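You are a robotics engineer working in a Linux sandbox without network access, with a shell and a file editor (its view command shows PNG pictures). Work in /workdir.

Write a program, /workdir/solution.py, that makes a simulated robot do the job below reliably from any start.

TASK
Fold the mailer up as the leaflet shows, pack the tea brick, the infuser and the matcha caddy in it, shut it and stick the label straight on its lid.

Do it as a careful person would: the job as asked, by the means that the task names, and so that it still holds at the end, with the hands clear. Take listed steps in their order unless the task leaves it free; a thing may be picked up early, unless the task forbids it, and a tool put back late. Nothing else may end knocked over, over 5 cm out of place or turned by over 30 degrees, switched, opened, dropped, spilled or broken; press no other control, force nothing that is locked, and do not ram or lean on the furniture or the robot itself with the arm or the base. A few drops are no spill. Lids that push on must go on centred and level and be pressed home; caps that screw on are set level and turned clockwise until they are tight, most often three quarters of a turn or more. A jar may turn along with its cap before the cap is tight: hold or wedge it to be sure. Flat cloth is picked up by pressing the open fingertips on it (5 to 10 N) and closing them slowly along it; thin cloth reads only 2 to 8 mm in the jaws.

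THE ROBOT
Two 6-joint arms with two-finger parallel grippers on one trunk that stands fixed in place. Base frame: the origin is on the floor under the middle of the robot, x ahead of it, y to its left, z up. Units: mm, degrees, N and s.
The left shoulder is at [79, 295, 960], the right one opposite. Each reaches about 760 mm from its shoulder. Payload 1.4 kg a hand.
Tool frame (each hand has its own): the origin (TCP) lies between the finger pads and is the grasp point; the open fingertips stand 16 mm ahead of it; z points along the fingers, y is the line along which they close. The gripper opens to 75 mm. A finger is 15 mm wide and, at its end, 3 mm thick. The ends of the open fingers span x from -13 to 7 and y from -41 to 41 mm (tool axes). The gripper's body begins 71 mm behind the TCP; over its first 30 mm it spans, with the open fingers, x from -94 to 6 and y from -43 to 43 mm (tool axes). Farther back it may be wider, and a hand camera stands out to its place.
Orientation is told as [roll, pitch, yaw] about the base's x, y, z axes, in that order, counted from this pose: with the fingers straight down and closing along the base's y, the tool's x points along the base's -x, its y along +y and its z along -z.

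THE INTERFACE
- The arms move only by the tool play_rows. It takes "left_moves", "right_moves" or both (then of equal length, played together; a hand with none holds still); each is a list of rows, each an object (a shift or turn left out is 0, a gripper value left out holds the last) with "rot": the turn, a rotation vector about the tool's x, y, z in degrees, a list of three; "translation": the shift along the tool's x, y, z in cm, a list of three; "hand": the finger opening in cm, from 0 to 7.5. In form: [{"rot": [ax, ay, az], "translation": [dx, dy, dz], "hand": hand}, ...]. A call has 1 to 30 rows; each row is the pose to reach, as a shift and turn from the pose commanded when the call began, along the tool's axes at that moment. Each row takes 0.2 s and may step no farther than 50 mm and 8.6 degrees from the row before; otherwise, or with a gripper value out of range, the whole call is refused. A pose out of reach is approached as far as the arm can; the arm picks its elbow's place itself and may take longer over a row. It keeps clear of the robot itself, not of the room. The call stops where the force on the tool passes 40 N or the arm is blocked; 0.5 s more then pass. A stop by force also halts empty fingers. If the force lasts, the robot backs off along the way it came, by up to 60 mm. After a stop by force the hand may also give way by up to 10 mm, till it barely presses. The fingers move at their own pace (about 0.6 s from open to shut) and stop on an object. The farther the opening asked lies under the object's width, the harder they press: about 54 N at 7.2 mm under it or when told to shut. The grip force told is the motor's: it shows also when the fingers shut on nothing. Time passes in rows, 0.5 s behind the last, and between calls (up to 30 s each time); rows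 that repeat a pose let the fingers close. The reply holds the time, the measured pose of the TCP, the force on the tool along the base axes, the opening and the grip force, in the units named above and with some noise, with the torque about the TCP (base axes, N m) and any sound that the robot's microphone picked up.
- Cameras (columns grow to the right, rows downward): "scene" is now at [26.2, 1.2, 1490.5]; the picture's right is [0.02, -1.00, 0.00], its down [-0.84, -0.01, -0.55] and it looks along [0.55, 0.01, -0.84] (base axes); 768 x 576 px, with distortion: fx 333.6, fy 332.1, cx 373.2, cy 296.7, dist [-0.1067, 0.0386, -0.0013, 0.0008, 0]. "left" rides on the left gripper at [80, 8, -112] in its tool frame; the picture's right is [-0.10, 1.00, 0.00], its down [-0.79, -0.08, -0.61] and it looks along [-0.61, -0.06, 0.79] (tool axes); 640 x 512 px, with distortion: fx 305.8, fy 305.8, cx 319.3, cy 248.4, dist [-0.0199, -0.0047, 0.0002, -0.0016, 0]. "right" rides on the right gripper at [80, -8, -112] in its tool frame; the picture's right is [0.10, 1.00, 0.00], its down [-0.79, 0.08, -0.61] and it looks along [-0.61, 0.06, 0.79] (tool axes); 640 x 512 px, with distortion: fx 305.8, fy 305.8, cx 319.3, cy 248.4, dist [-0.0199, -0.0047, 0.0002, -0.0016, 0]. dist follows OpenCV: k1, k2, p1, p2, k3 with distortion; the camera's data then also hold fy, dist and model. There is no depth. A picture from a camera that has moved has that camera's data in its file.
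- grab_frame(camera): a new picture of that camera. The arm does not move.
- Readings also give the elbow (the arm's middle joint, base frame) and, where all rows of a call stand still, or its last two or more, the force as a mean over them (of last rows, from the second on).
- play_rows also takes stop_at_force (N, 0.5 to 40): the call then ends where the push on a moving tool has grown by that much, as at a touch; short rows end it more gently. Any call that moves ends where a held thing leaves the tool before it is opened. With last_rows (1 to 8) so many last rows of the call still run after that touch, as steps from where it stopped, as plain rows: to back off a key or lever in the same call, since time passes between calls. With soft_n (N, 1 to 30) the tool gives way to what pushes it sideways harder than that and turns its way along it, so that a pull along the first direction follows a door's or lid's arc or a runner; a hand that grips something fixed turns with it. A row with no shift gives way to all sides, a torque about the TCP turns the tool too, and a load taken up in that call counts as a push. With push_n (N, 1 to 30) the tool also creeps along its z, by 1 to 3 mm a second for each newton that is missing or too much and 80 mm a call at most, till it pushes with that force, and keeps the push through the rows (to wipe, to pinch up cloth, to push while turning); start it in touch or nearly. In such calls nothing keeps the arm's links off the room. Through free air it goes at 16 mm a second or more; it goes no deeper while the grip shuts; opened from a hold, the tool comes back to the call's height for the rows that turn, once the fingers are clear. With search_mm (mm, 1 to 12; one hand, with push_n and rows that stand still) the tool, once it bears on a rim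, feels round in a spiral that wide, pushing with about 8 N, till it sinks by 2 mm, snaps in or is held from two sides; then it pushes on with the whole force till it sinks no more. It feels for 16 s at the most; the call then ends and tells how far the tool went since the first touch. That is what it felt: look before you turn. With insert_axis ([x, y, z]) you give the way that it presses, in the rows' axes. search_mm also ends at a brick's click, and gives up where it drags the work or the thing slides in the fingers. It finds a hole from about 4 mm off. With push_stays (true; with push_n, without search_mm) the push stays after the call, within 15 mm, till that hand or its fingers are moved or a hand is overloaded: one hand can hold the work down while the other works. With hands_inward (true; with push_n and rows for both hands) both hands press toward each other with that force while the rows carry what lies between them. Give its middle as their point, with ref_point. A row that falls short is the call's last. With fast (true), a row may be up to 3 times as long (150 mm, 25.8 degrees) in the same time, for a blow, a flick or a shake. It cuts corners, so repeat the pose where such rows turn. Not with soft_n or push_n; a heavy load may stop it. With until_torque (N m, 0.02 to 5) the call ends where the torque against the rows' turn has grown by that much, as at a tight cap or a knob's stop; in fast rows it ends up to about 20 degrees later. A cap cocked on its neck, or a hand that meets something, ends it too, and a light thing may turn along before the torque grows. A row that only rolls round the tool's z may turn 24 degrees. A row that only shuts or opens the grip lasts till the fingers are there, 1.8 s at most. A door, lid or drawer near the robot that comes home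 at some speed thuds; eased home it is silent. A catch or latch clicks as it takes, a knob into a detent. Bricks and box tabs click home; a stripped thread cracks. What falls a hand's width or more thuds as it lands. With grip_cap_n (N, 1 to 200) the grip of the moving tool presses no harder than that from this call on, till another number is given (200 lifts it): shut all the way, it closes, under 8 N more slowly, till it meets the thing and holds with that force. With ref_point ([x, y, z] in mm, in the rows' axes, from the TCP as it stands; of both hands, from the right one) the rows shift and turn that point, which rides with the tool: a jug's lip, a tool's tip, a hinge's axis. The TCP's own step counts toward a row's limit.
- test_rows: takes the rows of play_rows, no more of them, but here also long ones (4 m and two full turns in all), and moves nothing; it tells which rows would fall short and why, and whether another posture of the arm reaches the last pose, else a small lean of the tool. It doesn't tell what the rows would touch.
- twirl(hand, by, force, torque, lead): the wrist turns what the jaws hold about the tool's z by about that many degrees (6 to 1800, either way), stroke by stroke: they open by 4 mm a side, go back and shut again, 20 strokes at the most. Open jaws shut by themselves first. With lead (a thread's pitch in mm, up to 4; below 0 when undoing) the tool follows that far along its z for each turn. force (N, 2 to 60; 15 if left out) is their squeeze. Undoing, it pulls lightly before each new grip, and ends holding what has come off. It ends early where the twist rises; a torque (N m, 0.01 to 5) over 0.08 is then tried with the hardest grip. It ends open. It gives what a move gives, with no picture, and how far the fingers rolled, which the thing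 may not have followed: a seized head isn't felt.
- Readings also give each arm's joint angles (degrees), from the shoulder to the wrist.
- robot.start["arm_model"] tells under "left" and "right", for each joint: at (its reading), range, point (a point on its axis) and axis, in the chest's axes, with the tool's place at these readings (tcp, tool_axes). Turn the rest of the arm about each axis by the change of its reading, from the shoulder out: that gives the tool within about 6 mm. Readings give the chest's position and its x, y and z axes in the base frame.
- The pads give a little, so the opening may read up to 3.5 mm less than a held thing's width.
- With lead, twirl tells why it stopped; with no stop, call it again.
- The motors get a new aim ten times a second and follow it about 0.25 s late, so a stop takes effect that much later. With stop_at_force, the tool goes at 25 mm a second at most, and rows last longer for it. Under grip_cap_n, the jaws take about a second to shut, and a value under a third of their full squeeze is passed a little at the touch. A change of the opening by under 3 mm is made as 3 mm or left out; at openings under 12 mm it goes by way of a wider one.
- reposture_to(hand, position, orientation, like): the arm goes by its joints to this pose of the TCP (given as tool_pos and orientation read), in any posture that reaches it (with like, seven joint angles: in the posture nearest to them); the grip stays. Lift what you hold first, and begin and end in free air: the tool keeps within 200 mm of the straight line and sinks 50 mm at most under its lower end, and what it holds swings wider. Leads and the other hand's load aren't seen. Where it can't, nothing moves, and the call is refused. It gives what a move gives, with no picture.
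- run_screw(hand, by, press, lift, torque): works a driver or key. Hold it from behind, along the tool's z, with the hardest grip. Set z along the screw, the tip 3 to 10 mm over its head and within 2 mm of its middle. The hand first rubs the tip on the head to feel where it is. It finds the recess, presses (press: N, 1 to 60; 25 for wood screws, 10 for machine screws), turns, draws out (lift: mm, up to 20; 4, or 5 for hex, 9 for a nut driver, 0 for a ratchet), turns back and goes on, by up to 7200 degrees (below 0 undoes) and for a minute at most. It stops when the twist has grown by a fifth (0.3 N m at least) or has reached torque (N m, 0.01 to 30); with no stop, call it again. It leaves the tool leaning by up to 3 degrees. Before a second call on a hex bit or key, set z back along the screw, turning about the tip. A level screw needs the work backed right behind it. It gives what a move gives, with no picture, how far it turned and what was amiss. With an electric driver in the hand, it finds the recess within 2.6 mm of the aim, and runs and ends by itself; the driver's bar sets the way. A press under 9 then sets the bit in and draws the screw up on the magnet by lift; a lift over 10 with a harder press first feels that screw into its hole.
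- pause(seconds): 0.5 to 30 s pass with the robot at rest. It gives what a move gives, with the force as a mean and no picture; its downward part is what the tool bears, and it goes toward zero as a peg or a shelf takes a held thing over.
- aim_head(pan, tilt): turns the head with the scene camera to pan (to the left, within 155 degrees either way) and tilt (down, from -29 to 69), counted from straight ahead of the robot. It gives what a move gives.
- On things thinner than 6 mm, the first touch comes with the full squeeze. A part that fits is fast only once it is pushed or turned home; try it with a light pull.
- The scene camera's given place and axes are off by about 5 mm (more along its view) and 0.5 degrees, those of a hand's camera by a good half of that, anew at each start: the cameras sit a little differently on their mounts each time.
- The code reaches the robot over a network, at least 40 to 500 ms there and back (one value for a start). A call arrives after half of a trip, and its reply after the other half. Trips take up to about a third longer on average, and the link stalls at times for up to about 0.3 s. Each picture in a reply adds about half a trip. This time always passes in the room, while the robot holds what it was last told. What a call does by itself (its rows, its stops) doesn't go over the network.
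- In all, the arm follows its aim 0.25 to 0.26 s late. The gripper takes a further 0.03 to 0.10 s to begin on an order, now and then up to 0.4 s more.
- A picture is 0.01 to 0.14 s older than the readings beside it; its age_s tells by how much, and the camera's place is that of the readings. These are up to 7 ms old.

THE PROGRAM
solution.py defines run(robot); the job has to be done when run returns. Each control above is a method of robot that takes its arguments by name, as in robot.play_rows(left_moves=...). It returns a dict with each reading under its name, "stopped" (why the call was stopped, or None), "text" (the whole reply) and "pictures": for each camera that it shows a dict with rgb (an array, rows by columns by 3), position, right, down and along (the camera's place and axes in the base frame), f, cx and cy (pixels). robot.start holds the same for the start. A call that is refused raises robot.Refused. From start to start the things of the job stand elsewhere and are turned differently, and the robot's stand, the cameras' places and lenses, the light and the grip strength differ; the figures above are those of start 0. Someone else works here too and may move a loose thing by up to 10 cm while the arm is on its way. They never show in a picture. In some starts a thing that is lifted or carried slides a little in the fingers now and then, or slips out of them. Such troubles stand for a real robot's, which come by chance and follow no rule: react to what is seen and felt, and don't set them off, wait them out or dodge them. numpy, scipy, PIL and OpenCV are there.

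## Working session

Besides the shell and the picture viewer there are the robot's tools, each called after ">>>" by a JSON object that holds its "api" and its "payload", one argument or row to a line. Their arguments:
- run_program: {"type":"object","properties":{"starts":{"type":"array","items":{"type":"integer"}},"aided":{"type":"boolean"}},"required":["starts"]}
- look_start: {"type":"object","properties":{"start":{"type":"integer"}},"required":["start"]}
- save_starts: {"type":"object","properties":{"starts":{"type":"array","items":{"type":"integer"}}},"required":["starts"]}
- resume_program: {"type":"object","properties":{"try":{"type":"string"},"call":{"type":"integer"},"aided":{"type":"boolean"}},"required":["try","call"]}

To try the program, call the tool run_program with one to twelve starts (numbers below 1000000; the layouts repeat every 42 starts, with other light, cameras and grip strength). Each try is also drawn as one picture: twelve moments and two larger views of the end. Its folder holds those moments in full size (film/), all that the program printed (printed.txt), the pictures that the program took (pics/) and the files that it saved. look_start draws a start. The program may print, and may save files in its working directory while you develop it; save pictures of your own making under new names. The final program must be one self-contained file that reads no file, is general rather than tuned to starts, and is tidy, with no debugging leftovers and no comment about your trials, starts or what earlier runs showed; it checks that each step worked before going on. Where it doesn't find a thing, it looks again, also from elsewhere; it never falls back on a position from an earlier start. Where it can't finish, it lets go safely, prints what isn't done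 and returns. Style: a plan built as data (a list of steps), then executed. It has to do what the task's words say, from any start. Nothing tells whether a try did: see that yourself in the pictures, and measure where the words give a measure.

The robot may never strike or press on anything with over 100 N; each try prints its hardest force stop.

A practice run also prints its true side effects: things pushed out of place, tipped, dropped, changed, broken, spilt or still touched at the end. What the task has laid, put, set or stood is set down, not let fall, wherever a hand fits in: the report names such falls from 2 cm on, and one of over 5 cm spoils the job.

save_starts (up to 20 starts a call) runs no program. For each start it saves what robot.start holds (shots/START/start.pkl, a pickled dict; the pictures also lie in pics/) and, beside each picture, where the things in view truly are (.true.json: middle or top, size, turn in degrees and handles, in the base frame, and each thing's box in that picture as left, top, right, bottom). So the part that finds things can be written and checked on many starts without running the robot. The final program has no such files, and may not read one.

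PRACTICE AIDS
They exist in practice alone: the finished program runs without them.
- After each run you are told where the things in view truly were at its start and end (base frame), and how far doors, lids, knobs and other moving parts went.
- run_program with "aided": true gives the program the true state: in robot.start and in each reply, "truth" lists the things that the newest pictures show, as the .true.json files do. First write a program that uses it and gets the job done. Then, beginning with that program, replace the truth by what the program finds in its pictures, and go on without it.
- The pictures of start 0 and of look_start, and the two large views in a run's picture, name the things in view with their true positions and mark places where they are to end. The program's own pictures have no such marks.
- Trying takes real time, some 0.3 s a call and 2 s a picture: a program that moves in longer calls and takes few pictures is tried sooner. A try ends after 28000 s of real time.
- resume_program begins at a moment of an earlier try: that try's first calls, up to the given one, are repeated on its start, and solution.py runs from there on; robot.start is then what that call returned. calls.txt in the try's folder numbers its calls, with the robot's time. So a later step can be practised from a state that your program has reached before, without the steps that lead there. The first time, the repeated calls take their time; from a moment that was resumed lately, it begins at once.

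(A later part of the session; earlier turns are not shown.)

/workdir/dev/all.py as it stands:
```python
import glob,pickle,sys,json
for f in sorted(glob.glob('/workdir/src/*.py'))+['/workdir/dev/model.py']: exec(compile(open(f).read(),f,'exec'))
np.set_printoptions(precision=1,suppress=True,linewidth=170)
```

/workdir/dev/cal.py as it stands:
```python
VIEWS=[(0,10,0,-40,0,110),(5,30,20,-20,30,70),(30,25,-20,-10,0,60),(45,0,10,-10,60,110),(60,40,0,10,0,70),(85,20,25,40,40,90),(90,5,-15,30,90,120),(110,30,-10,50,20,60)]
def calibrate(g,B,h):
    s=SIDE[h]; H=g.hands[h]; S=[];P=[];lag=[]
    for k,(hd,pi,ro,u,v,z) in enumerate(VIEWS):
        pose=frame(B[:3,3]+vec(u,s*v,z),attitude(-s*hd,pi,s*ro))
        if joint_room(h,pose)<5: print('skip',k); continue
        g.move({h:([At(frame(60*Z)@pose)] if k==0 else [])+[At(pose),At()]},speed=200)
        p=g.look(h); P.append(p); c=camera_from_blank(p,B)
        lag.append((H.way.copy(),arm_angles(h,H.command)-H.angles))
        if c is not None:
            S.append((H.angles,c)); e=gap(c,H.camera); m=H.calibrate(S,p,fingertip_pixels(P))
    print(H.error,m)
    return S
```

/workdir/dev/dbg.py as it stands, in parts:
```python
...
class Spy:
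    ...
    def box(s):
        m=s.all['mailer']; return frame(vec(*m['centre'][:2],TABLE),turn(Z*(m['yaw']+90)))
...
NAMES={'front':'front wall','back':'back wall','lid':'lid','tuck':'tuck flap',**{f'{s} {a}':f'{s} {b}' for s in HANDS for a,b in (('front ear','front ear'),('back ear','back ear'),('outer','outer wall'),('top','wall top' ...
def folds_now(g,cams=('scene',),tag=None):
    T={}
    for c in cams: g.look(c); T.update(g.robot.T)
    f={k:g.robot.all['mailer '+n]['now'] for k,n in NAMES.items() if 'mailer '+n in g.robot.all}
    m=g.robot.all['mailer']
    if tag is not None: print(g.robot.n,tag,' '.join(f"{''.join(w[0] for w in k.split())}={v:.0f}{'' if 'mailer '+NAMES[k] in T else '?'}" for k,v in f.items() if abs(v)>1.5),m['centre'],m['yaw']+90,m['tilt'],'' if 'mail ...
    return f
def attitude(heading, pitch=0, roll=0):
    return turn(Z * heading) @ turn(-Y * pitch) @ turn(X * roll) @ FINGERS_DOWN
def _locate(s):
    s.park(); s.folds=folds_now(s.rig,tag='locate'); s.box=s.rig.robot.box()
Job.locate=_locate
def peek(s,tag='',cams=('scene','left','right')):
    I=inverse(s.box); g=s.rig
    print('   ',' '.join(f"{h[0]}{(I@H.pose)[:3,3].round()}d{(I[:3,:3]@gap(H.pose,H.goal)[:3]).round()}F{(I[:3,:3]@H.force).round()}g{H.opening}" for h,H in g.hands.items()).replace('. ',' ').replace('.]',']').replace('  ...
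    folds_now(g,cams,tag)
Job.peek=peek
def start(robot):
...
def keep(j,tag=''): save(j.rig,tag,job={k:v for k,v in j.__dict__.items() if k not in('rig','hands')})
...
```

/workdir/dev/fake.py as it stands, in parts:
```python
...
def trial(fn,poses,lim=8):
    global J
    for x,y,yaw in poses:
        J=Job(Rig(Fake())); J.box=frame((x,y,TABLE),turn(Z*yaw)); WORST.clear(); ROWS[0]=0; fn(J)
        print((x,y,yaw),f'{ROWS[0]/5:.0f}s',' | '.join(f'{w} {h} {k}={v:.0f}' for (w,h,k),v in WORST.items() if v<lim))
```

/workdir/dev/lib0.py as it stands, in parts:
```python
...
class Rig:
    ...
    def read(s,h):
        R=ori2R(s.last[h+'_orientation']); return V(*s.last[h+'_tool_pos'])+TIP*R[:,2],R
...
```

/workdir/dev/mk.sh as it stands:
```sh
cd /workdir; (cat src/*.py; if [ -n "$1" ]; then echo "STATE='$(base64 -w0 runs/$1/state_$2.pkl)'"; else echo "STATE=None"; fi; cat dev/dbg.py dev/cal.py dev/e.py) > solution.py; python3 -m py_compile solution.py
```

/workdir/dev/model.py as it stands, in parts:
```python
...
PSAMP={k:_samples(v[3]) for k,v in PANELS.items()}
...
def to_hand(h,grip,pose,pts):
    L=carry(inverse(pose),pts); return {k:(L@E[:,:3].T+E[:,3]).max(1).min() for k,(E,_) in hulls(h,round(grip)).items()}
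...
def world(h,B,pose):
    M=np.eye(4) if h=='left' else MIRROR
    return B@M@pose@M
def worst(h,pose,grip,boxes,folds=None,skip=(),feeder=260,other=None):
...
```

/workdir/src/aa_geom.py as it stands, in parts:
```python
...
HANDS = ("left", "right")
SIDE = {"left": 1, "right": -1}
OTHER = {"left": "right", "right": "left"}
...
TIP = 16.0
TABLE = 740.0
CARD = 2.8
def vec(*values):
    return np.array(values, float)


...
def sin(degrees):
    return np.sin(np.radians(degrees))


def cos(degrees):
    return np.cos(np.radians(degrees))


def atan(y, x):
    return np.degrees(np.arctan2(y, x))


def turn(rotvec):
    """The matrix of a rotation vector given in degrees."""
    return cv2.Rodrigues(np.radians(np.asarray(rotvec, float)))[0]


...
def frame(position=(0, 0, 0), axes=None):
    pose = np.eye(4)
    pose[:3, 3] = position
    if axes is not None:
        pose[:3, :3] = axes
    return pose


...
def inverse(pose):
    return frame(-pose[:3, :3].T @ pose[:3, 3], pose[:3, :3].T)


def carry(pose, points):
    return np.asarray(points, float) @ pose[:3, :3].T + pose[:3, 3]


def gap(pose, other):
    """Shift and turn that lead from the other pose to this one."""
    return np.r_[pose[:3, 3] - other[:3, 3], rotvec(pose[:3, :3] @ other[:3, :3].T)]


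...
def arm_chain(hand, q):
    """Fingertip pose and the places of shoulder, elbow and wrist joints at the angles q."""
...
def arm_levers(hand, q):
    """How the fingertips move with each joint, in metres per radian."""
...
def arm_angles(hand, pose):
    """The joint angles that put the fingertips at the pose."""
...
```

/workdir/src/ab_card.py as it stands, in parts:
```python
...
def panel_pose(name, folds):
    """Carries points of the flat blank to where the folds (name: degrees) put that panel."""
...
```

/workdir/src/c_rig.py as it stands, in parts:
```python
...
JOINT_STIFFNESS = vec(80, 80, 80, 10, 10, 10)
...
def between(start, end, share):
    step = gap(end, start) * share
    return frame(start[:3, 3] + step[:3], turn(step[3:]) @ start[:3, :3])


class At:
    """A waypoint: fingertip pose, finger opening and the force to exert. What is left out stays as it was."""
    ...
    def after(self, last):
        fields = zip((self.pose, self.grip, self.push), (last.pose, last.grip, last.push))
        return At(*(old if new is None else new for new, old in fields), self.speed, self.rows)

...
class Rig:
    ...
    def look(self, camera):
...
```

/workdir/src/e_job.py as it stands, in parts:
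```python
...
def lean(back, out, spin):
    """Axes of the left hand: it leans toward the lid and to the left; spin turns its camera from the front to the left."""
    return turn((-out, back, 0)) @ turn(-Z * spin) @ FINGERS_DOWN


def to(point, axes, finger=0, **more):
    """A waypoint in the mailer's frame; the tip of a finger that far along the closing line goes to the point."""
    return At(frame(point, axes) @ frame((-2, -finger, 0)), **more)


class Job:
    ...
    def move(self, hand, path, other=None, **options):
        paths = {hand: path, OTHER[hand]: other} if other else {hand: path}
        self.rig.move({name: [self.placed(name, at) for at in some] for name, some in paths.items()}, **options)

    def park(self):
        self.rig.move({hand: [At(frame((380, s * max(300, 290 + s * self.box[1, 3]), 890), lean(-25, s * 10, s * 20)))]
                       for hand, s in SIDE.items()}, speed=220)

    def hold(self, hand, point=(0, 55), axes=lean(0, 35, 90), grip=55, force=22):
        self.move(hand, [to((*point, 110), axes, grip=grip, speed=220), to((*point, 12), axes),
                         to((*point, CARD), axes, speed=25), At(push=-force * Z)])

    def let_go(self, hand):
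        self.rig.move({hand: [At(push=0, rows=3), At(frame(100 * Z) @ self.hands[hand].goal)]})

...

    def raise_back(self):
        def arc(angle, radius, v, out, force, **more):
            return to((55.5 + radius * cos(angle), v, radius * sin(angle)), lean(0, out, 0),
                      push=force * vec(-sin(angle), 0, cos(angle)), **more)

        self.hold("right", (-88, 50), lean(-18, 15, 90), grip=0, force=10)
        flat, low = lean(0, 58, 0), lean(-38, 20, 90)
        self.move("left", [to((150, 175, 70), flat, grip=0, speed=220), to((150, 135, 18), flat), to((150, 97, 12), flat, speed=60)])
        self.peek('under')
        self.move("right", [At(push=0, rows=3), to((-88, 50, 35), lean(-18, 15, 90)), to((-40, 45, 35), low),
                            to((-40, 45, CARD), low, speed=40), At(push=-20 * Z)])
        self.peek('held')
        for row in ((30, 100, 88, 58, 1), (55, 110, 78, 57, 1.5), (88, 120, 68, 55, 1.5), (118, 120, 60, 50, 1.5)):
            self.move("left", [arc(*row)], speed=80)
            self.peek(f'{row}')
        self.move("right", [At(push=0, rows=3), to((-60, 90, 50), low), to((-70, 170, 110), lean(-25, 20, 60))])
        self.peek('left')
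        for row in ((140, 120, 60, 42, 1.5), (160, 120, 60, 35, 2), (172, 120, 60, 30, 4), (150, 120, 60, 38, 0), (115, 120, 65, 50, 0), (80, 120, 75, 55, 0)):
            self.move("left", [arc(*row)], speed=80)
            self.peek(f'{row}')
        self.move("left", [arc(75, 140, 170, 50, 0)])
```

```bash
cd /workdir && python3 - <<'E'
s=open('src/e_job.py').read()
a=s.index("    def raise_back(self):")
s=s[:a]+'''    def lift_lid(self):
        def wing(back, bend, out=0, tilt=0, **more):
            pose = inverse(panel_pose("front", {"front": tilt})) @ panel_pose("left wing", {"back": back, "left wing": bend})
            along = -vec(sin(10), cos(10), 0)
            return At(pose @ frame(vec(172, 100, CARD / 2) - out * along, np.column_stack([np.cross(-Z, along), -Z, along])), **more)

        axes = lean(-18, 15, 90)
        self.hold("right", (-88, 50), axes, grip=0, force=10)
        at = wing(0, 25, tilt=11).pose
        self.move("left", [At(frame((-10, 50, 30)) @ at, 50, speed=220), At(frame((-5, 45, 3)) @ at), At(at, speed=60), At(grip=0, rows=6)])
        self.peek('pinch')
        self.move("right", [At(push=0, rows=3), to((-88, 50, 35), axes), to((-35, 55, 35), axes),
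                            to((-35, 55, CARD), axes, speed=40), At(push=-16 * Z)])
        self.peek('held')
        self.move("left", [wing(25, 22), wing(50, 14), wing(75, 6), wing(100, 0)], speed=80)
        self.peek('up')
        self.move("left", [wing(75, 6), wing(55, 12), At(grip=50, rows=3), wing(55, 12, out=60)], speed=100)
        self.let_go("right")

    def crease_back(self):
        def arc(angle, out, force, v=55, radius=135, **more):
            return to((55.5 + radius * cos(angle), v, radius * sin(angle)), lean(0, out, 0),
                      push=force * vec(-sin(angle), 0, cos(angle)), **more)

        self.hold("right", (-10, 138), lean(-20, 38, 0), grip=0, force=18)
        self.move("left", [arc(25, 55, 0, v=170, grip=0), arc(25, 55, 0, v=100)])
        for row in ((55, 57, 1, 75), (88, 55, 1.5), (118, 50, 1.5), (140, 42, 1.5), (160, 35, 2), (172, 30, 4), (150, 38, 0), (115, 50, 0), (80, 55, 0, 75)):
            self.move("left", [arc(*row)], speed=80)
            self.peek(f'{row}')
        self.move("left", [arc(75, 50, 0, v=170)])
        self.let_go("right")
'''
open('src/e_job.py','w').write(s)
E
cat > dev/e.py <<'E'
def go(j):
    j.lift_lid(); j.locate(); keep(j,'lid')
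    j.crease_back(); j.locate(); j.peek(); keep(j,'back')
E
python3 - <<'E'
exec(open('/workdir/dev/fake.py').read())
B=frame((409,-29,TABLE),turn(Z*18))
for pt,ax,f in (((-38,35),lean(-38,10,90),18),((-40,45),lean(-38,20,90),20),((-10,138),lean(-20,38,0),18),((-35,55),lean(-18,15,90),16),((0,55),lean(0,45,90),22)):
    p=world('right',B,to((*pt,3),ax).pose); q=arm_angles('right',p); st=np.degrees(arm_levers('right', q).T @ (-f*Z) / JOINT_STIFFNESS)
    g=gap(arm_chain('right',q+st)[0]@frame(-TIP*Z),p@frame(-TIP*Z)); print(st,np.linalg.norm(g.reshape(2,3),axis=1))
trial(lambda j:(j.lift_lid(),j.park(),j.crease_back()),[(409,-29,18),(415,120,20),(415,-60,20)])
E
sh dev/mk.sh 028_start1 48
```

```text
[ 0.   4.8  3.  14.7  5.1  2.8] [118.3  22.9]
[ 0.   5.3  3.4 18.8  1.9  3. ] [143.1  28. ]
[  0.    4.8   2.3   0.2 -11.6  -2.7] [70.8 13.1]
[0.  4.3 2.8 7.7 1.  1.2] [81.9 15. ]
[  0.    6.2   3.1  -0.1 -12.3  -0. ] [87.4 15.4]
(409, -29, 18) 50s crease_back:118>hold:44 r feeder=-5 | crease_back:124>let_go:48 r feeder=-5
(415, 120, 20) 51s crease_back:118>hold:44 r feeder=-6 | crease_back:124>let_go:48 r feeder=-6
(415, -60, 20) 50s crease_back:118>hold:44 r feeder=-6 | crease_back:124>let_go:48 r feeder=-6
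```

```bash
cd /workdir && sed -i 's/lean(-20, 38, 0), grip=0, force=18/lean(-20, 30, 0), grip=0, force=18/' src/e_job.py && sh dev/mk.sh 028_start1 48
```

```text
(no output)
```

>>> {"api": "resume_program", "payload": {
  "try": "028_start1",
  "call": 48,
  "aided": true
}}

```text
start 1: the program ran to its end; ended at 143 s after 62 calls; force stops 0; side effects: none; picture: runs/031_start1/film.png
truly, at the start (base frame, mm): mailer middle [392.0, -33.0, 741.0], turned -89.0 degrees; tea brick middle [466.0, 345.0, 755.0], turned -75.0 degrees; mailer inside top [396.0, -33.0, 743.0], turned -89.0 degrees; infuser middle [546.0, 365.0, 757.0], turned -79.0 degrees; matcha caddy middle [386.0, 338.0, 757.0], turned -79.0 degrees; label middle [458.0, -340.0, 815.0], turned -92.0 degrees; label feeder middle [498.0, -341.0, 777.0], turned -92.0 degrees; mailer right inner wall middle [396.0, -215.0, 741.0], turned to 0.0 degrees (shut 90.0, open 0.0); mailer right wall top middle [395.0, -185.0, 741.0], turned to 0.0 degrees (shut 90.0, open 0.0); order tray middle [470.0, 349.0, 744.0], turned -79.0 degrees; mailer right front ear middle [313.0, -149.0, 741.0], turned to -0.0 degrees (shut 90.0, open 0.0); mailer right outer wall middle [395.0, -154.0, 741.0], turned to -0.0 degrees (shut 90.0, open 0.0); mailer right back ear middle [476.0, -146.0, 741.0], turned to 0.0 degrees (shut 90.0, open 0.0); mailer front wall middle [309.0, -35.0, 741.0], turned to 0.0 degrees (shut 90.0, open 0.0)
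truly, at the end (base frame, mm): mailer middle [415.0, -29.0, 742.0], turned -74.0 degrees; tea brick middle [466.0, 345.0, 755.0], turned -75.0 degrees; mailer inside top [419.0, -28.0, 743.0], turned -74.0 degrees; infuser middle [546.0, 365.0, 757.0], turned -79.0 degrees; matcha caddy middle [386.0, 338.0, 757.0], turned -79.0 degrees; label middle [458.0, -340.0, 815.0], turned -92.0 degrees; label feeder middle [498.0, -341.0, 777.0], turned -92.0 degrees; order tray middle [470.0, 349.0, 744.0], turned -79.0 degrees; mailer right inner wall middle [464.0, -204.0, 742.0], turned to -0.0 degrees (shut 90.0, open 0.0); mailer right front ear middle [368.0, -161.0, 749.0], turned to 1.4 degrees (shut 90.0, open 0.0); mailer left inner wall middle [365.0, 147.0, 742.0], turned to -0.0 degrees (shut 90.0, open 0.0); mailer right wall top middle [456.0, -175.0, 742.0], turned to 1.2 degrees (shut 90.0, open 0.0); mailer left lid wing middle [432.0, 82.0, 848.0], turned to 11.6 degrees (shut 90.0, open 0.0); mailer right lid wing middle [491.0, -113.0, 849.0], turned to 0.0 degrees (shut 90.0, open 0.0); mailer left wall top middle [373.0, 117.0, 742.0], turned to 0.2 degrees (shut 90.0, open 0.0); mailer right outer wall middle [448.0, -145.0, 742.0], turned to -0.0 degrees (shut 90.0, open 0.0)
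truly, parts that move: mailer right inner wall turns from 90 (shut) to 0 (open) degrees: 0 at the start, 0 to 0 on the way, -0 at the end; mailer right wall top turns from 90 (shut) to 0 (open) degrees: 0 at the start, 0 to 1.2 on the way, 1.2 at the end; mailer right front ear turns from 90 (shut) to 0 (open) degrees: -0 at the start, -0 to 1.4 on the way, 1.4 at the end; mailer right outer wall turns from 90 (shut) to 0 (open) degrees: -0 at the start, -0.2 to 2.6 on the way, -0 at the end; mailer right back ear turns from 90 (shut) to 0 (open) degrees: 0 at the start, -10.9 to 0.1 on the way, -1.3 at the end; mailer front wall turns from 90 (shut) to 0 (open) degrees: 0 at the start, 0 to 14.9 on the way, 14.9 at the end; mailer left inner wall turns from 90 (shut) to 0 (open) degrees: -0 at the start, -0 to -0 on the way, -0 at the end; mailer left wall top turns from 90 (shut) to 0 (open) degrees: 0.2 at the start, 0.2 to 0.2 on the way, 0.2 at the end
```

```bash
cd /workdir && dev/l | cut -c1-220
```

```text
== runs/031_start1
    l[166 100 53]d[-0 2 1]F[-5 2 2]g2.0 r[-92 -48  3]d[-4 0 -1]F[-1 -0 14]g0.0
53 pinch f=9 lw=25 [410.0, -28.0, 751.0] 18.0 9 
    l[167 100 50]d[ 1 2 -2]F[-5 1 0]g2.0 r[-42 -53  3]d[-7 -0 -1]F[-2 0 21]g0.0
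57 held f=15 b=5 lw=26 ro=2 [411.0, -28.0, 747.0] 18.0 6 
    l[ 45 101 123]d[10 1 7]F[ 4 2 -4]g2.2 r[-40 -54  2]d[-5 -0 -2]F[-2 -1 21]g0.0
61 up f=15 b=90 l=11 lw=5 ro=2 [415.0, -29.0, 744.0] 16.0 1 
65 locate f=15? b=90? l=11? lw=12 [415.0, -29.0, 741.0] 16.0 0 
SAVED 65 lid t=110 real=74
    l[134 76 111]d[-1 1 0]F[ 7 -3 -2]g0.0 r[ -9 -139  2]d[-1 -1 -2]F[ 2 -0 20]g0.0
71 (55, 57, 1, 75) f=15? b=55 l=2 lw=13 ro=2 [415.0, -29.0, 745.0] 16.0 2 
    l[ 58 57 133]d[-4 2 -2]F[ 6 -1 -0]g0.0 r[ -9 -139  2]d[-1 -1 -2]F[ 1 -1 20]g0.0
75 (88, 55, 1.5) f=15? b=55? l=5 lw=12 rbe=-2 ro=3 [415.0, -29.0, 746.0] 16.0 3 
    l[-10 57 119]d[-4 2 -0]F[ 5 -3 -1]g0.0 r[ -9 -139  2]d[-1 -1 -2]F[ 2 -1 21]g0.0
79 (118, 50, 1.5) f=15? b=118 l=6 lw=12 [415.0, -29.0, 742.0] 16.0 0 
    l[-48 56 89]d[-3 1 2]F[1 1 0]g0.0 r[ -9 -139  2]d[-1 -1 -2]F[ 1 -1 21]g0.0
83 (140, 42, 1.5) f=15? b=118? l=10 lw=12 rbe=-2 [415.0, -29.0, 742.0] 16.0 0 
    l[-63 53 50]d[ 6 -2 3]F[3 1 4]g0.0 r[ -9 -139  2]d[-1 -1 -2]F[ 0 -2 21]g0.0
87 (160, 35, 2) f=15 b=118? l=33 lw=12 rbe=-6 [415.0, -29.0, 742.0] 16.0 0 
    l[-67 54 23]d[ 9 -1 4]F[2 4 8]g0.0 r[ -9 -139  2]d[-1 -1 -2]F[ 1 -1 20]g0.0
91 (172, 30, 4) f=9 b=118? l=49 lw=12 rbe=-11 [415.0, -29.0, 742.0] 16.0 0 
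    l[-60 56 69]d[-0 1 1]F[ 2 -4 -2]g0.0 r[ -9 -139  2]d[-1 -1 -2]F[ 1 -0 20]g0.0
95 (150, 38, 0) f=15 b=118? l=33 lw=12 [415.0, -29.0, 742.0] 16.0 0 
    l[ 2 54 124]d[ 2 -1 2]F[-4 1 1]g0.0 r[ -9 -139  2]d[-1 -1 -2]F[ 1 -2 20]g0.0
99 (115, 50, 0) f=15? b=100 l=27 lw=12 [415.0, -29.0, 742.0] 16.0 0 
    l[ 82 76 133]d[ 1 1 -0]F[-6 2 -1]g0.0 r[ -9 -139  2]d[-1 -1 -2]F[ 2 -2 21]g0.0
103 (80, 55, 0, 75) f=15? b=100? l=24 lw=12 [415.0, -29.0, 742.0] 16.0 0 
107 locate f=15? b=100? l=24? lw=12 [415.0, -29.0, 742.0] 16.0 0 
    l[ 58 327 152]d[1 1 2]F[ 6 -2 1]g0.0 r[-115 -269 151]d[-1 0 1]F[ 4 -1 0]g0.0
110  f=15? b=100? l=24? lw=12 [415.0, -29.0, 742.0] 16.0 0 
SAVED 110 back t=142 real=151
```

View /workdir/runs/031_start1/film.png

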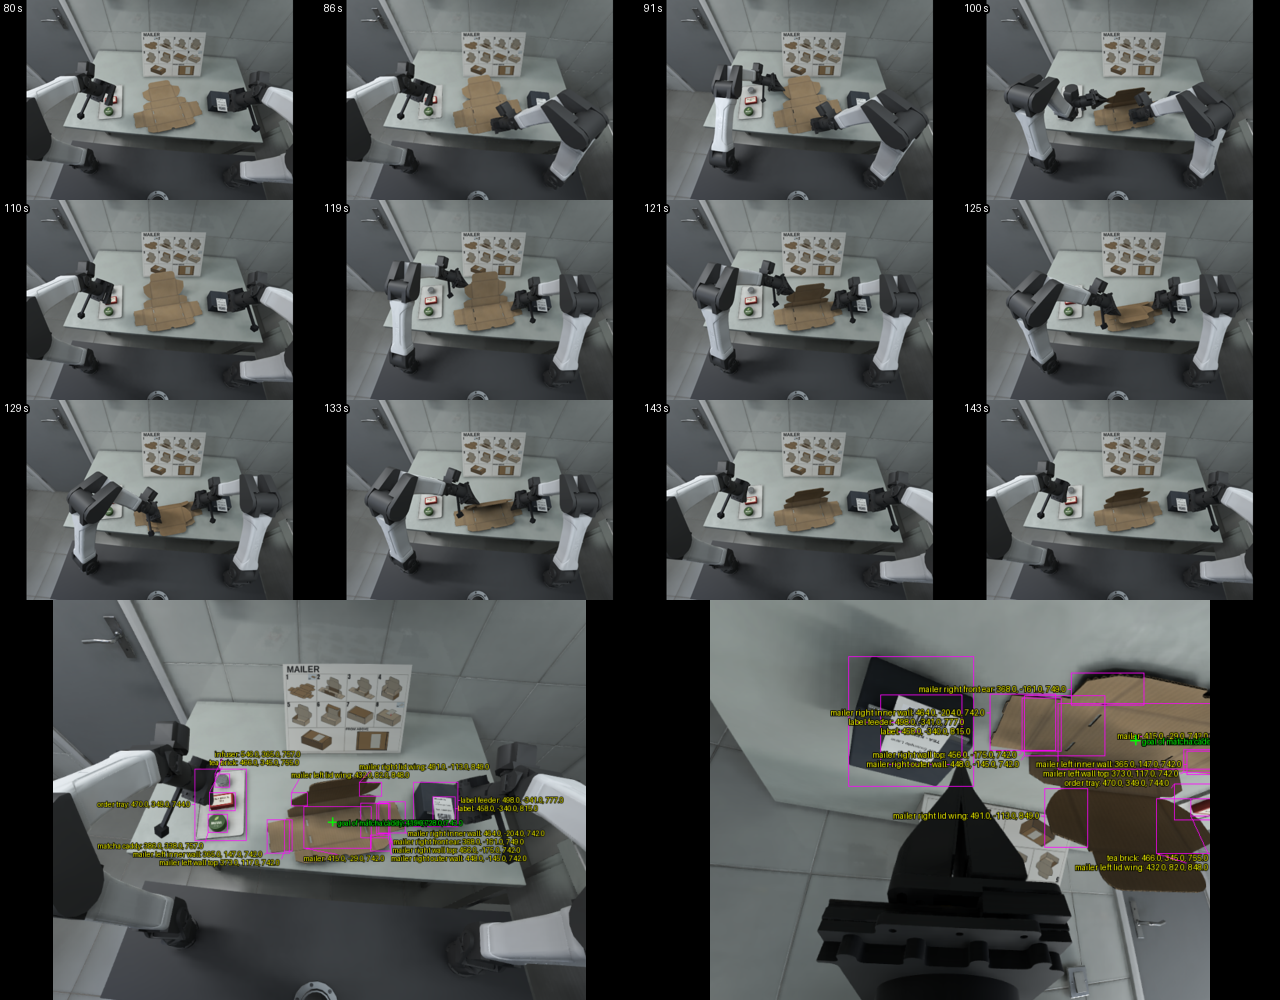

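```bash
cd /workdir && python3 - <<'E'
s=open('dev/dbg.py').read()
a=s.index("def folds_now"); b=s.index("def attitude")
s=s[:a]+'''def folds_now(g,cams=('scene',),tag=None):
    T={}
    for c in cams: g.look(c); T.update(g.robot.T)
    A=g.robot.all; m=A['mailer']; I=inverse(g.robot.box())
    def put(n,v):
        if 'mailer '+n not in T: T['mailer '+n]=A['mailer '+n]=dict(now=v)
    for h,s in SIDE.items():
        for w,k in (('back',1),('front',-1)):
            t=T.get(f'mailer {h} {w} ear')
            if t: a=I[:3,:3]@t['axis']*s; put(w+' wall',(atan(k*a[2],a[0])+60)%360-60)
        t=T.get(f'mailer {h} lid wing')
        if t:
            a=I[:3,:3]@t['axis']*s; p=carry(I,t['pivot'])-53*a; put('back wall',atan(p[2]-1.4,p[0]-55.5)); put('lid',(atan(a[2],a[0])+60)%360-60-T['mailer back wall']['now'])
    f={k:A['mailer '+n]['now'] for k,n in NAMES.items() if 'mailer '+n in A}
    if tag is not None: print(g.robot.n,tag,' '.join(f"{''.join(w[0] for w in k.split())}={v:.0f}" for k,v in f.items() if abs(v)>2.5 and 'mailer '+NAMES[k] in T),(*map(round,m['centre']),round(m['yaw']+90),m['tilt']) if 'mailer' in T else '')
    return f
'''+s[b:]
open('dev/dbg.py','w').write(s)
E
cat >> dev/model.py <<'E'
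def touch(pose,grip,name,folds,h='left'):
    d=to_hand(h,grip,pose,carry(panel_pose(name,folds),PSAMP[name])); p=min(d,key=d.get); return d[p]-1.4,p
def sweep(path,name,folds,boxes,holder=None,by=None,n=6):
    """follows a left-hand path in the box frame, pushing one crease along"""
    f=dict(folds); f.setdefault(name,0); last=path[0].after(At(None,0,0))
    for at in path:
        at=at.after(last); w=(99,''); part=''
        for k in range(n):
            p=between(last.pose,at.pose,(k+1)/n)
            while f[name]<185 and (t:=touch(p,at.grip,by or name,f))[0]<0: f[name]+=2; part=t[1]
            if k%2:
                for h in HANDS: w=min(w,(*worst(h,p,at.grip,boxes[h],f if h=='left' else None,skip=((by or name)+'/f',),other=holder and (holder,0)),h[0]))
        print(at.pose[:3,3].round(),f[name],part,w); last=at
E
cat > dev/s1.py <<'E'
exec(open('/workdir/dev/all.py').read())
BX=dict(left=[(400,-60,0),(400,120,0)],right=[(400,-30,0),(400,150,0)])
F=dict(back=88,front=88); H=to((5,55,3),lean(0,35,90)).pose
def fe(a,ax,r=36,z=14): return to((-55.5+r*sin(a),90+r*cos(a),z),lean(*ax))
def be(a,ax,r=36,z=16): return to((55.5-r*sin(a),90+r*cos(a),z),lean(*ax))
print('front'); sweep([fe(-40,(-20,20,70),48),fe(0,(-20,20,70)),fe(45,(-20,25,45)),fe(90,(-15,20,20)),fe(135,(-8,15,5)),fe(165,(-5,15,0))],'left front ear',F,BX,H)
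print('back'); sweep([be(-30,(0,45,0),42),be(0,(0,45,0)),be(45,(-15,45,20)),be(90,(-28,40,45)),be(135,(-32,32,75)),be(168,(-32,28,85))],'left back ear',F,BX,H)
E
python3 dev/s1.py
```

```text
frontTraceback (most recent call last):
  File "/workdir/dev/s1.py", line 6, in <module>
    print('front'); sweep([fe(-40,(-20,20,70),48),fe(0,(-20,20,70)),fe(45,(-20,25,45)),fe(90,(-15,20,20)),fe(135,(-8,15,5)),fe(165,(-5,15,0))],'left front ear',F,BX,H)
                    ~~~~~^^^^^^^^^^^^^^^^^^^^^^^^^^^^^^^^^^^^^^^^^^^^^^^^^^^^^^^^^^^^^^^^^^^^^^^^^^^^^^^^^^^^^^^^^^^^^^^^^^^^^^^^^^^^^^^^^^^^^^^^^^^^^^^^^^^^^^^^^^^^^^
  File "/workdir/dev/model.py", line 79, in sweep
    for h in HANDS: w=min(w,(*worst(h,p,at.grip,boxes[h],f if h=='left' else None,skip=((by or name)+'/f',),other=holder and (holder,0)),h[0]))
                                                                                                                  ^^^^^^^^^^^^^^^^^^^^^
ValueError: The truth value of an array with more than one element is ambiguous. Use a.any() or a.all()
```

```bash
cd /workdir && sed -i 's/other=holder and (holder,0))/other=None if holder is None else (holder,0),feeder=250 if h=="left" else 320)/' dev/model.py && python3 dev/s1.py
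```

```text
front
[-86. 125.  15.] 0  (18, 'J3@120', 'l')
[-55. 124.  15.] 30 fa (8, 'left outer/fa@-60', 'l')
[-29. 114.  15.] 72 fb (7, 'left outer/fa@-60', 'l')
[-18.  89.  15.] 100 fb (2, 'left wing/body@-60', 'l')
[-28.  64.  14.] 150 fb (0, 'left wing/body@-60', 'l')
[-44.  55.  14.] 176 fb (3, 'front/fb@-60', 'l')
back
[ 78. 126.  16.] 0  (15, 'left outer/fb@-60', 'l')
[ 58. 126.  16.] 12 fb (10, 'left outer/fa@-60', 'l')
[ 32. 115.  17.] 54 fb (-1, 'left wing/slide@-60', 'l')
[21. 89. 17.] 98 fb (-6, 'left wing/slide@-60', 'l')
[30. 63. 17.] 142 fa (3, 'left wing/slide@-60', 'l')
[48. 53. 17.] 174 fa (4, 'back/fa@-60', 'l')
```

```bash
cd /workdir && python3 - <<'E'
s=open('dev/s1.py').read()
exec(s[:s.index("print('front')")])
print('front'); sweep([fe(-40,(-10,30,80),48)]+[fe(a,(-10,30,80)) for a in (0,45,90,125,150)],'left front ear',F,BX,H)
print('back'); sweep([be(-30,(-5,48,0),42),be(0,(-10,48,10)),be(45,(-25,48,35)),be(90,(-35,42,60)),be(135,(-35,35,80)),be(168,(-33,30,85))],'left back ear',F,BX,H)
E
```

```text
front
[-86. 125.  15.] 0  (24, 'left outer/fb@-60', 'l')
[-55. 124.  15.] 28 fa (7, 'left outer/fa@-60', 'l')
[-30. 114.  15.] 70 fa (7, 'left outer/fa@-60', 'l')
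[-19.  88.  15.] 122 fb (6, 'left outer/fa@-60', 'l')
[-26.  68.  15.] 150 fb (5, 'front/fb@-60', 'l')
[-37.  57.  15.] 186 fb (-5, 'front/fb@-60', 'l')
back
[ 78. 126.  16.] 0  (15, 'left outer/fb@-60', 'l')
[ 57. 126.  17.] 16 fb (8, 'left outer/fa@-60', 'l')
[ 31. 115.  17.] 52 fb (0, 'left wing/slide@-60', 'l')
[20. 89. 18.] 100 fb (0, 'tray@-60', 'l')
[30. 63. 17.] 142 fa (1, 'left front ear/body@-60', 'l')
[48. 53. 17.] 174 fa (4, 'back/fa@-60', 'l')
```

```bash
cd /workdir && python3 - <<'E'
s=open('src/e_job.py').read()
a=s.index("    def crease_back(self):")
s=s[:a]+'''    def crease_back(self):
        def arc(angle, out, force, v=55, radius=125, **more):
            return to((55.5 + radius * cos(angle), v, radius * sin(angle)), lean(0, out, 0),
                      push=force * vec(-sin(angle), 0, cos(angle)), **more)

        self.hold("right", (-15, 162), lean(-25, 22, 0), grip=0, force=18)
        self.move("left", [arc(25, 55, 0, v=170, grip=0), arc(25, 55, 0, v=100)])
        self.move("left", [arc(55, 57, 1, 75), arc(88, 55, 1), arc(118, 50, 1), arc(140, 42, 1), arc(160, 35, 2), arc(173, 30, 4), At(rows=2)], speed=100)
        self.peek('shut')
        self.move("left", [arc(150, 38, 0), arc(115, 50, 0), arc(80, 55, 0, 75), arc(75, 50, 0, v=170)])
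        self.let_go("right")

    def crease_front(self):
        def arc(angle, radius, back, force, **more):
            return to((-55.5 - radius * cos(angle), 45, 1.4 + radius * sin(angle)), lean(back, 30, 90), -17.5,
                      push=force * vec(sin(angle + 15), 0, cos(angle + 15)), **more)

        self.hold("right", (16, 62), lean(-3, 35, 90), grip=0, force=18)
        self.move("left", [arc(40, 90, -30, 0, grip=35, speed=220), arc(6, 66, -35, 0), arc(2, 56, -35, 0, speed=40)])
        self.peek('before')
        for row in ((6, 42, -35, 1), (40, 40, -35, 3), (80, 40, -35, 4), (115, 40, -30, 4), (145, 40, -22, 4), (172, 40, -15, 5)):
            self.move("left", [arc(*row)], speed=40)
            self.peek(f'{row}', ('left',))
        self.move("left", [arc(140, 42, -20, 0), arc(100, 44, -25, 0), arc(70, 50, -25, 0), arc(80, 110, -25, 0)], speed=100)
        self.let_go("right")

    def crease_ears(self, hand):
        def arc(end, angle, radius, axes, force=1.5, z=16, **more):
            return to((end * (55.5 - radius * sin(angle)), 90 + radius * cos(angle), z), lean(*axes),
                      push=force * vec(-end * cos(angle), -sin(angle), 0), **more)

        self.hold(OTHER[hand], (0, 58), lean(0, 35, 90), grip=0, force=18)
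        self.move(hand, [arc(1, -15, 110, (-5, 48, 0), 0, 80, grip=0, speed=220), arc(1, -30, 42, (-5, 48, 0), 0)])
        for row in ((0, 36, (-10, 48, 10)), (45, 40, (-27, 48, 35)), (90, 40, (-35, 42, 60)), (135, 36, (-35, 35, 80)), (168, 36, (-33, 30, 85))):
            self.move(hand, [arc(1, *row)], speed=60)
            self.peek(f'{row}', (hand,))
        self.move(hand, [arc(1, 135, 45, (-33, 30, 85), 0, 25), arc(1, 110, 65, (-30, 30, 85), 0, 75)], speed=80)
        axes = (-10, 30, 80)
        self.move(hand, [arc(-1, -40, 48, axes, 0, 80), arc(-1, -40, 48, axes, 0)])
        self.peek('between', (hand,))
        for angle in (0, 45, 90, 125, 145):
            self.move(hand, [arc(-1, angle, 36, axes)], speed=60)
            self.peek(f'{angle}', (hand,))
        self.move(hand, [arc(-1, 115, 45, axes, 0, 25), arc(-1, 95, 45, axes, 0, 80)], speed=80)
        self.let_go(OTHER[hand])
'''
open('src/e_job.py','w').write(s)
E
cat > dev/e.py <<'E'
def go(j):
    j.crease_back(); j.locate(); keep(j,'back')
    j.crease_front(); j.locate(); keep(j,'front')
    j.crease_ears('left'); j.locate(); j.peek(); keep(j,'ears')
E
python3 - <<'E'
exec(open('/workdir/dev/fake.py').read())
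trial(lambda j:(j.crease_back(),j.park(),j.crease_front(),j.park(),j.crease_ears('left'),j.park()),[(415,-29,16),(415,120,20),(415,-60,20)])
E
sh dev/mk.sh 031_start1 65
```

```text
(415, -29, 16) 76s crease_back:118>hold:44 r feeder=4 | crease_back:123>let_go:48 r feeder=4 | crease_front:131 l plate=6
(415, 120, 20) 77s crease_back:118>hold:44 r feeder=1 | crease_back:123>let_go:48 r feeder=1 | crease_front:131 l plate=4
(415, -60, 20) 76s crease_back:118>hold:44 r feeder=1 | crease_back:123>let_go:48 r feeder=1 | crease_front:131 l plate=2
```

>>> {"api": "resume_program", "payload": {
  "try": "031_start1",
  "call": 65,
  "aided": true
}}

```text
start 1: the program ran to its end; ended at 192 s after 63 calls; force stops 0; side effects: none; picture: runs/032_start1/film.png
truly, at the start (base frame, mm): mailer middle [392.0, -33.0, 741.0], turned -89.0 degrees; tea brick middle [466.0, 345.0, 755.0], turned -75.0 degrees; mailer inside top [396.0, -33.0, 743.0], turned -89.0 degrees; infuser middle [546.0, 365.0, 757.0], turned -79.0 degrees; matcha caddy middle [386.0, 338.0, 757.0], turned -79.0 degrees; label middle [458.0, -340.0, 815.0], turned -92.0 degrees; label feeder middle [498.0, -341.0, 777.0], turned -92.0 degrees; mailer right inner wall middle [396.0, -215.0, 741.0], turned to 0.0 degrees (shut 90.0, open 0.0); mailer right wall top middle [395.0, -185.0, 741.0], turned to 0.0 degrees (shut 90.0, open 0.0); order tray middle [470.0, 349.0, 744.0], turned -79.0 degrees; mailer right front ear middle [313.0, -149.0, 741.0], turned to -0.0 degrees (shut 90.0, open 0.0); mailer right outer wall middle [395.0, -154.0, 741.0], turned to -0.0 degrees (shut 90.0, open 0.0); mailer right back ear middle [476.0, -146.0, 741.0], turned to 0.0 degrees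 (shut 90.0, open 0.0); mailer front wall middle [309.0, -35.0, 741.0], turned to 0.0 degrees (shut 90.0, open 0.0)
truly, at the end (base frame, mm): mailer middle [445.0, 2.0, 741.0], turned -76.0 degrees; tea brick middle [466.0, 345.0, 755.0], turned -75.0 degrees; mailer inside top [448.0, 3.0, 743.0], turned -76.0 degrees; infuser middle [546.0, 365.0, 757.0], turned -79.0 degrees; matcha caddy middle [386.0, 338.0, 757.0], turned -79.0 degrees; label middle [458.0, -340.0, 815.0], turned -92.0 degrees; label feeder middle [498.0, -341.0, 777.0], turned -92.0 degrees; order tray middle [470.0, 349.0, 744.0], turned -79.0 degrees; mailer left inner wall middle [400.0, 178.0, 742.0], turned to 0.0 degrees (shut 90.0, open 0.0); mailer left wall top middle [407.0, 149.0, 742.0], turned to 0.2 degrees (shut 90.0, open 0.0); mailer right front ear middle [394.0, -129.0, 746.0], turned to 0.0 degrees (shut 90.0, open 0.0); mailer right inner wall middle [489.0, -175.0, 742.0], turned to 0.6 degrees (shut 90.0, open 0.0); mailer left lid wing middle [514.0, 124.0, 814.0], turned to 10.2 degrees (shut 90.0, open 0.0); mailer left outer wall middle [415.0, 119.0, 742.0], turned to 0.2 degrees (shut 90.0, open 0.0); mailer right wall top middle [482.0, -146.0, 742.0], turned to -0.7 degrees (shut 90.0, open 0.0); mailer left back ear middle [495.0, 132.0, 750.0], turned to -1.1 degrees (shut 90.0, open 0.0)
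truly, parts that move: mailer right inner wall turns from 90 (shut) to 0 (open) degrees: 0 at the start, 0 to 0.9 on the way, 0.6 at the end; mailer right wall top turns from 90 (shut) to 0 (open) degrees: 0 at the start, -0.8 to 0.5 on the way, -0.7 at the end; mailer right front ear turns from 90 (shut) to 0 (open) degrees: -0 at the start, -1.1 to 1.3 on the way, 0 at the end; mailer right outer wall turns from 90 (shut) to 0 (open) degrees: -0 at the start, -0.1 to 2.1 on the way, 0.5 at the end; mailer right back ear turns from 90 (shut) to 0 (open) degrees: 0 at the start, -10.2 to 1.3 on the way, 1.3 at the end; mailer front wall turns from 90 (shut) to 0 (open) degrees: 0 at the start, 0 to 14.9 on the way, 9.7 at the end; mailer left inner wall turns from 90 (shut) to 0 (open) degrees: -0 at the start, -0 to 0.1 on the way, 0 at the end; mailer left wall top turns from 90 (shut) to 0 (open) degrees: 0.2 at the start, 0.2 to 0.2 on the way, 0.2 at the end
```

```bash
cd /workdir && dev/l | cut -c1-220 | sed 's/ r\[.*//'
```

```text
== runs/032_start1
    l[-54 51 24]d[13 -4 9]F[ 0 4 10]g0.0
71 shut f=5 b=141 l=51 lw=12 rbe=-10 (414, -29, 742, 16, 0)
75 locate f=14 b=77 l=24 lw=12 (414, -29, 742, 16, 0)
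SAVED 75 back t=130 real=34
    l[-104  50  14]d[-6 4 -0]F[-4 4 6]g35.0
80 before f=15 l=131 t=3 (441, -1, 741, 13, 0)
    l[-81 45 21]d[ 2 -1 5]F[-1 2 1]g35.0
82 (6, 42, -35, 1) f=15 l=131 t=3 (441, -1, 741, 13, 0)
    l[-60 41 51]d[12 -5 13]F[-1 3 -1]g35.0
84 (40, 40, -35, 3) f=15 l=131 t=3 (441, -1, 741, 13, 0)
    l[-32 50 59]d[16 4 8]F[-1 -0 -4]g35.0
86 (80, 40, -35, 4) f=15 l=131 t=3 (441, -1, 741, 13, 0)
    l[-16 58 42]d[ 7 13 -5]F[-1 5 1]g35.0
88 (115, 40, -30, 4) f=15 l=131 t=3 (441, -1, 741, 13, 0)
    l[-11 63 17]d[ -4 18 -14]F[-4 4 2]g35.0
90 (145, 40, -22, 4) f=15 l=131 t=3 (441, -1, 741, 13, 0)
    l[-11 61  7]d[-12 17 -5]F[-4 7 12]g34.9
92 (172, 40, -15, 5) l=131 t=3 (441, -1, 741, 13, 0)
96 locate f=10 b=28 l=80 lw=10 (445, 2, 741, 14, 0)
SAVED 96 front t=157 real=86
    l[ 44 126 10]d[-13  0 -6]F[ 5 -1 -4]g0.0
100 (0, 36, (-10, 48, 10)) f=10 b=19 l=78 lw=10 (445, 1, 741, 14, 0)
    l[ 18 115 17]d[-10 -3 -1]F[ 4 -2 -5]g0.0
102 (45, 40, (-27, 48, 35)) f=10 b=19 l=78 lw=10 (445, 1, 741, 14, 0)
    l[15 82 21]d[-1 -7 3]F[ 2 -1 1]g0.0
104 (90, 40, (-35, 42, 60)) f=10 b=19 l=78 lw=10 (445, 1, 741, 14, 0)
    l[34 57 25]d[ 4 -6 8]F[-3 3 0]g0.0
106 (135, 36, (-35, 35, 80)) f=10 b=19 l=78 lw=10 (445, 1, 741, 14, 0)
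    l[56 50 25]d[ 8 -3 8]F[-4 4 2]g0.0
108 (168, 36, (-33, 30, 85)) f=10 b=19 l=78 lw=10 (445, 1, 741, 14, 0)
    l[-89 125 14]d[-3 0 -3]F[ 1 -1 2]g0.0
111 between f=10 b=19 (445, 1, 741, 14, 0)
    l[-46 119 20]d[ 9 -5 3]F[-3 2 1]g0.0
113 0 f=10 b=19 (445, 1, 741, 14, 0)
    l[-21 105 22]d[ 9 -9 5]F[-5 3 1]g0.0
115 45 f=10 b=19 (445, 1, 741, 14, 0)
    l[-17 81 20]d[ 2 -8 3]F[-2 3 1]g0.0
117 90 f=10 b=19 (445, 1, 741, 14, 0)
    l[-30 63 17]d[-5 -4 0]F[-2 3 1]g0.0
119 125 f=10 b=19 (445, 1, 741, 14, 0)
    l[-40 54 17]d[-5 -5 -0]F[0 2 1]g0.0
121 145 f=10 b=19 (445, 1, 741, 14, 0)
125 locate f=10 b=19 l=78 lw=10 (445, 2, 741, 14, 0)
    l[ 10 306 153]d[1 1 3]F[ 1 -1 -4]g0.0
128  f=10 b=19 l=78 lw=10 (445, 2, 741, 14, 0)
SAVED 128 ears t=192 real=154
```

```bash
cd /workdir && python3 - <<'E'
s=open('src/e_job.py').read()
a=s.index('''        self.move("left", [arc(55, 57, 1, 75)'''); b=s.index('''        self.let_go("right")

    def crease_front''')
s=s[:a]+'''        self.move("left", [arc(55, 57, 1, 75), arc(88, 55, 1), arc(112, 50, 1, radius=110), arc(130, 42, 2, radius=70), arc(138, 35, 4, radius=42)], speed=100)
        self.peek('138')
        for row in ((155, 30, 6), (170, 30, 10), (175, 30, 18), (175, 30, 24)):
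            self.move("left", [arc(*row, radius=42, rows=3)], speed=60)
            self.peek(f'{row}')
        self.move("left", [arc(160, 35, 3, radius=45), arc(120, 50, 0, radius=70), arc(70, 55, 0, 75, 90), arc(65, 50, 0, v=170)])
'''+s[b:]
open('src/e_job.py','w').write(s)
E
cat > dev/e.py <<'E'
def go(j):
    j.crease_back(); j.locate(); keep(j,'back')
    if j.folds['lid']>8: return
    j.crease_front(); j.locate(); keep(j,'front')
E
sed -i 's/(145, 40, -22, 4), (172, 40, -15, 5))/(145, 40, -22, 4), (165, 40, -15, 8), (172, 40, -15, 18))/' src/e_job.py
sh dev/mk.sh 031_start1 65
```

```text
(no output)
```

>>> {"api": "resume_program", "payload": {
  "try": "031_start1",
  "call": 65,
  "aided": true
}}

```text
start 1: the program ran to its end; ended at 142 s after 27 calls; force stops 1, the hardest at 40 N; side effects: to box right dust is still touched; picture: runs/033_start1/film.png
truly, at the start (base frame, mm): mailer middle [392.0, -33.0, 741.0], turned -89.0 degrees; tea brick middle [466.0, 345.0, 755.0], turned -75.0 degrees; mailer inside top [396.0, -33.0, 743.0], turned -89.0 degrees; infuser middle [546.0, 365.0, 757.0], turned -79.0 degrees; matcha caddy middle [386.0, 338.0, 757.0], turned -79.0 degrees; label middle [458.0, -340.0, 815.0], turned -92.0 degrees; label feeder middle [498.0, -341.0, 777.0], turned -92.0 degrees; mailer right inner wall middle [396.0, -215.0, 741.0], turned to 0.0 degrees (shut 90.0, open 0.0); mailer right wall top middle [395.0, -185.0, 741.0], turned to 0.0 degrees (shut 90.0, open 0.0); order tray middle [470.0, 349.0, 744.0], turned -79.0 degrees; mailer right front ear middle [313.0, -149.0, 741.0], turned to -0.0 degrees (shut 90.0, open 0.0); mailer right outer wall middle [395.0, -154.0, 741.0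], turned to -0.0 degrees (shut 90.0, open 0.0); mailer right back ear middle [476.0, -146.0, 741.0], turned to 0.0 degrees (shut 90.0, open 0.0); mailer front wall middle [309.0, -35.0, 741.0], turned to 0.0 degrees (shut 90.0, open 0.0)
truly, at the end (base frame, mm): mailer middle [428.0, -7.0, 742.0], turned -81.0 degrees; tea brick middle [466.0, 345.0, 755.0], turned -75.0 degrees; mailer inside top [432.0, -6.0, 743.0], turned -81.0 degrees; infuser middle [546.0, 365.0, 757.0], turned -79.0 degrees; matcha caddy middle [386.0, 338.0, 757.0], turned -79.0 degrees; label middle [458.0, -340.0, 815.0], turned -92.0 degrees; mailer right lid wing middle [519.0, -96.0, 850.0], turned to -1.9 degrees (shut 90.0, open 0.0); mailer right back ear middle [518.0, -104.0, 765.0], turned to -33.1 degrees (shut 90.0, open 0.0); mailer lid middle [502.0, 5.0, 849.0], turned to -0.2 degrees (shut 90.0, open 0.0); mailer back wall middle [488.0, 3.0, 769.0], turned to 79.9 degrees (shut 90.0, open 0.0); mailer right outer wall middle [447.0, -126.0, 742.0], turned to 0.9 degrees (shut 90.0, open 0.0); mailer right wall top middle [452.0, -157.0, 742.0], turned to -0.7 degrees (shut 90.0, open 0.0); mailer right inner wall middle [457.0, -187.0, 743.0], turned to 0.7 degrees (shut 90.0, open 0.0); mailer tuck flap middle [516.0, 7.0, 925.0], turned to 0.0 degrees (shut 90.0, open 0.0); mailer right front ear middle [367.0, -133.0, 749.0], turned to 1.2 degrees (shut 90.0, open 0.0); mailer front wall middle [347.0, -20.0, 749.0], turned to 14.9 degrees (shut 90.0, open 0.0)
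truly, parts that move: mailer right inner wall turns from 90 (shut) to 0 (open) degrees: 0 at the start, 0 to 0.9 on the way, 0.7 at the end; mailer right wall top turns from 90 (shut) to 0 (open) degrees: 0 at the start, -0.8 to 0.4 on the way, -0.7 at the end; mailer right front ear turns from 90 (shut) to 0 (open) degrees: -0 at the start, -0 to 1.3 on the way, 1.2 at the end; mailer right outer wall turns from 90 (shut) to 0 (open) degrees: -0 at the start, -0.1 to 1 on the way, 0.9 at the end; mailer right back ear turns from 90 (shut) to 0 (open) degrees: 0 at the start, -60.9 to 0.1 on the way, -33.1 at the end; mailer front wall turns from 90 (shut) to 0 (open) degrees: 0 at the start, 0 to 14.9 on the way, 14.9 at the end; mailer left inner wall turns from 90 (shut) to 0 (open) degrees: -0 at the start, -0.1 to -0 on the way, -0.1 at the end; mailer left wall top turns from 90 (shut) to 0 (open) degrees: 0.2 at the start, 0 to 0.2 on the way, 0 at the end
```

```bash
cd /workdir && dev/l | cut -c1-220 | sed 's/ r\[.*//'
```

```text
== runs/033_start1
    l[16 55 38]d[-10  0 10]F[-3 5 9]g0.0
71 138 f=15 b=138 lbe=-4 lw=12 rbe=-4 (414, -29, 741, 16, 0)
    l[12 55 33]d[-7 0 15]F[-1 6 13]g0.0
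75 (155, 30, 6) f=15 b=143 lbe=-12 lw=12 rbe=-12 (414, -29, 741, 16, 0)
    l[ 9 56 27]d[-7 1 20]F[ 2 5 22]g0.0
79 (170, 30, 10) f=15 b=148 lbe=-24 lw=12 rbe=-24 (414, -29, 741, 16, 0)
    l[ 4 59 19]d[-12  4 15]F[ 3 4 28]g0.0
83 (175, 30, 18) f=15 b=152 lbe=-36 lw=12 rbe=-36 (414, -29, 741, 16, 0)
    l[-1 61 11]d[-17  6  7]F[ 3 2 28]g0.0
87 (175, 30, 24) f=15 b=161 lbe=-66 lw=12 rbe=-61 (414, -29, 741, 16, 0)
91 locate f=15 b=94 lw=12 (413, -29, 742, 16, 0)
SAVED 91 back t=137 real=73
   NOTE 92 ['stops so far: 1, the hardest at 40 N', 'stopped in row 19 (right hand): the force on the tool passed its limit at 40 N (the readings are from after the stop); the commanded pose is now the measured one']
Traceback (most recent call last):
  File "solution.py", line 545, in move
    self.rig.move({name: [self.placed(name, at) for at in some] for name, some in paths.items()}, **options)
    ~~~~~~~~~~~~~^^^^^^^^^^^^^^^^^^^^^^^^^^^^^^^^^^^^^^^^^^^^^^^^^^^^^^^^^^^^^^^^^^^^^^^^^^^^^^^^^^^^^^^^^^^
  File "solution.py", line 469, in move
    self.play({name: some[first:first + 30] for name, some in rows.items()}, options)
    ~~~~~~~~~^^^^^^^^^^^^^^^^^^^^^^^^^^^^^^^^^^^^^^^^^^^^^^^^^^^^^^^^^^^^^^^^^^^^^^^^
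  File "solution.py", line 499, in play
    raise Trouble(self.reply["stopped"] or [l for l in self.reply["text"].split("\n") if "out of reach" in l][0])
<run_path>.Trouble: stopped in row 19 (right hand): the force on the tool passed its limit at 40 N (the readings are from after the stop); the commanded pose is now the measured one
```

```bash
cd /workdir && cat > dev/e.py <<'E'
def go(j):
    def arc(angle, out, force, v=55, radius=125, **more):
        return to((55.5 + radius * cos(angle), v, radius * sin(angle)), lean(0, out, 0), push=force * vec(-sin(angle), 0, cos(angle)), **more)
    for a,f,n in ((138,4,1),(138,4,1),(138,4,25),(165,8,3),(175,14,3)):
        j.move('left',[arc(130,42,2,radius=50),arc(a,30,f,radius=42),At(rows=n)],speed=60); j.peek(f'{a} {f} {n}',('left',))
        j.move('left',[arc(120, 50, 0, radius=50), arc(50, 55, 0, 75, 90)],speed=60); j.peek('rel',('left',))
        j.move('left',[arc(90, 55, 1, 55, 90)],speed=60)
E
sh dev/mk.sh 031_start1 65; sed -i 's/^    for a,f,n in ((138/    j.hold("right", (-15, 162), lean(-25, 22, 0), grip=0, force=18); j.move("left", [arc(25, 55, 0, v=170, grip=0), arc(25, 55, 0, v=100),arc(55, 57, 1, 75), arc(88, 55, 1), arc(112, 50, 1, radius=110)])\n&/' solution.py
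```

```text
(no output)
```

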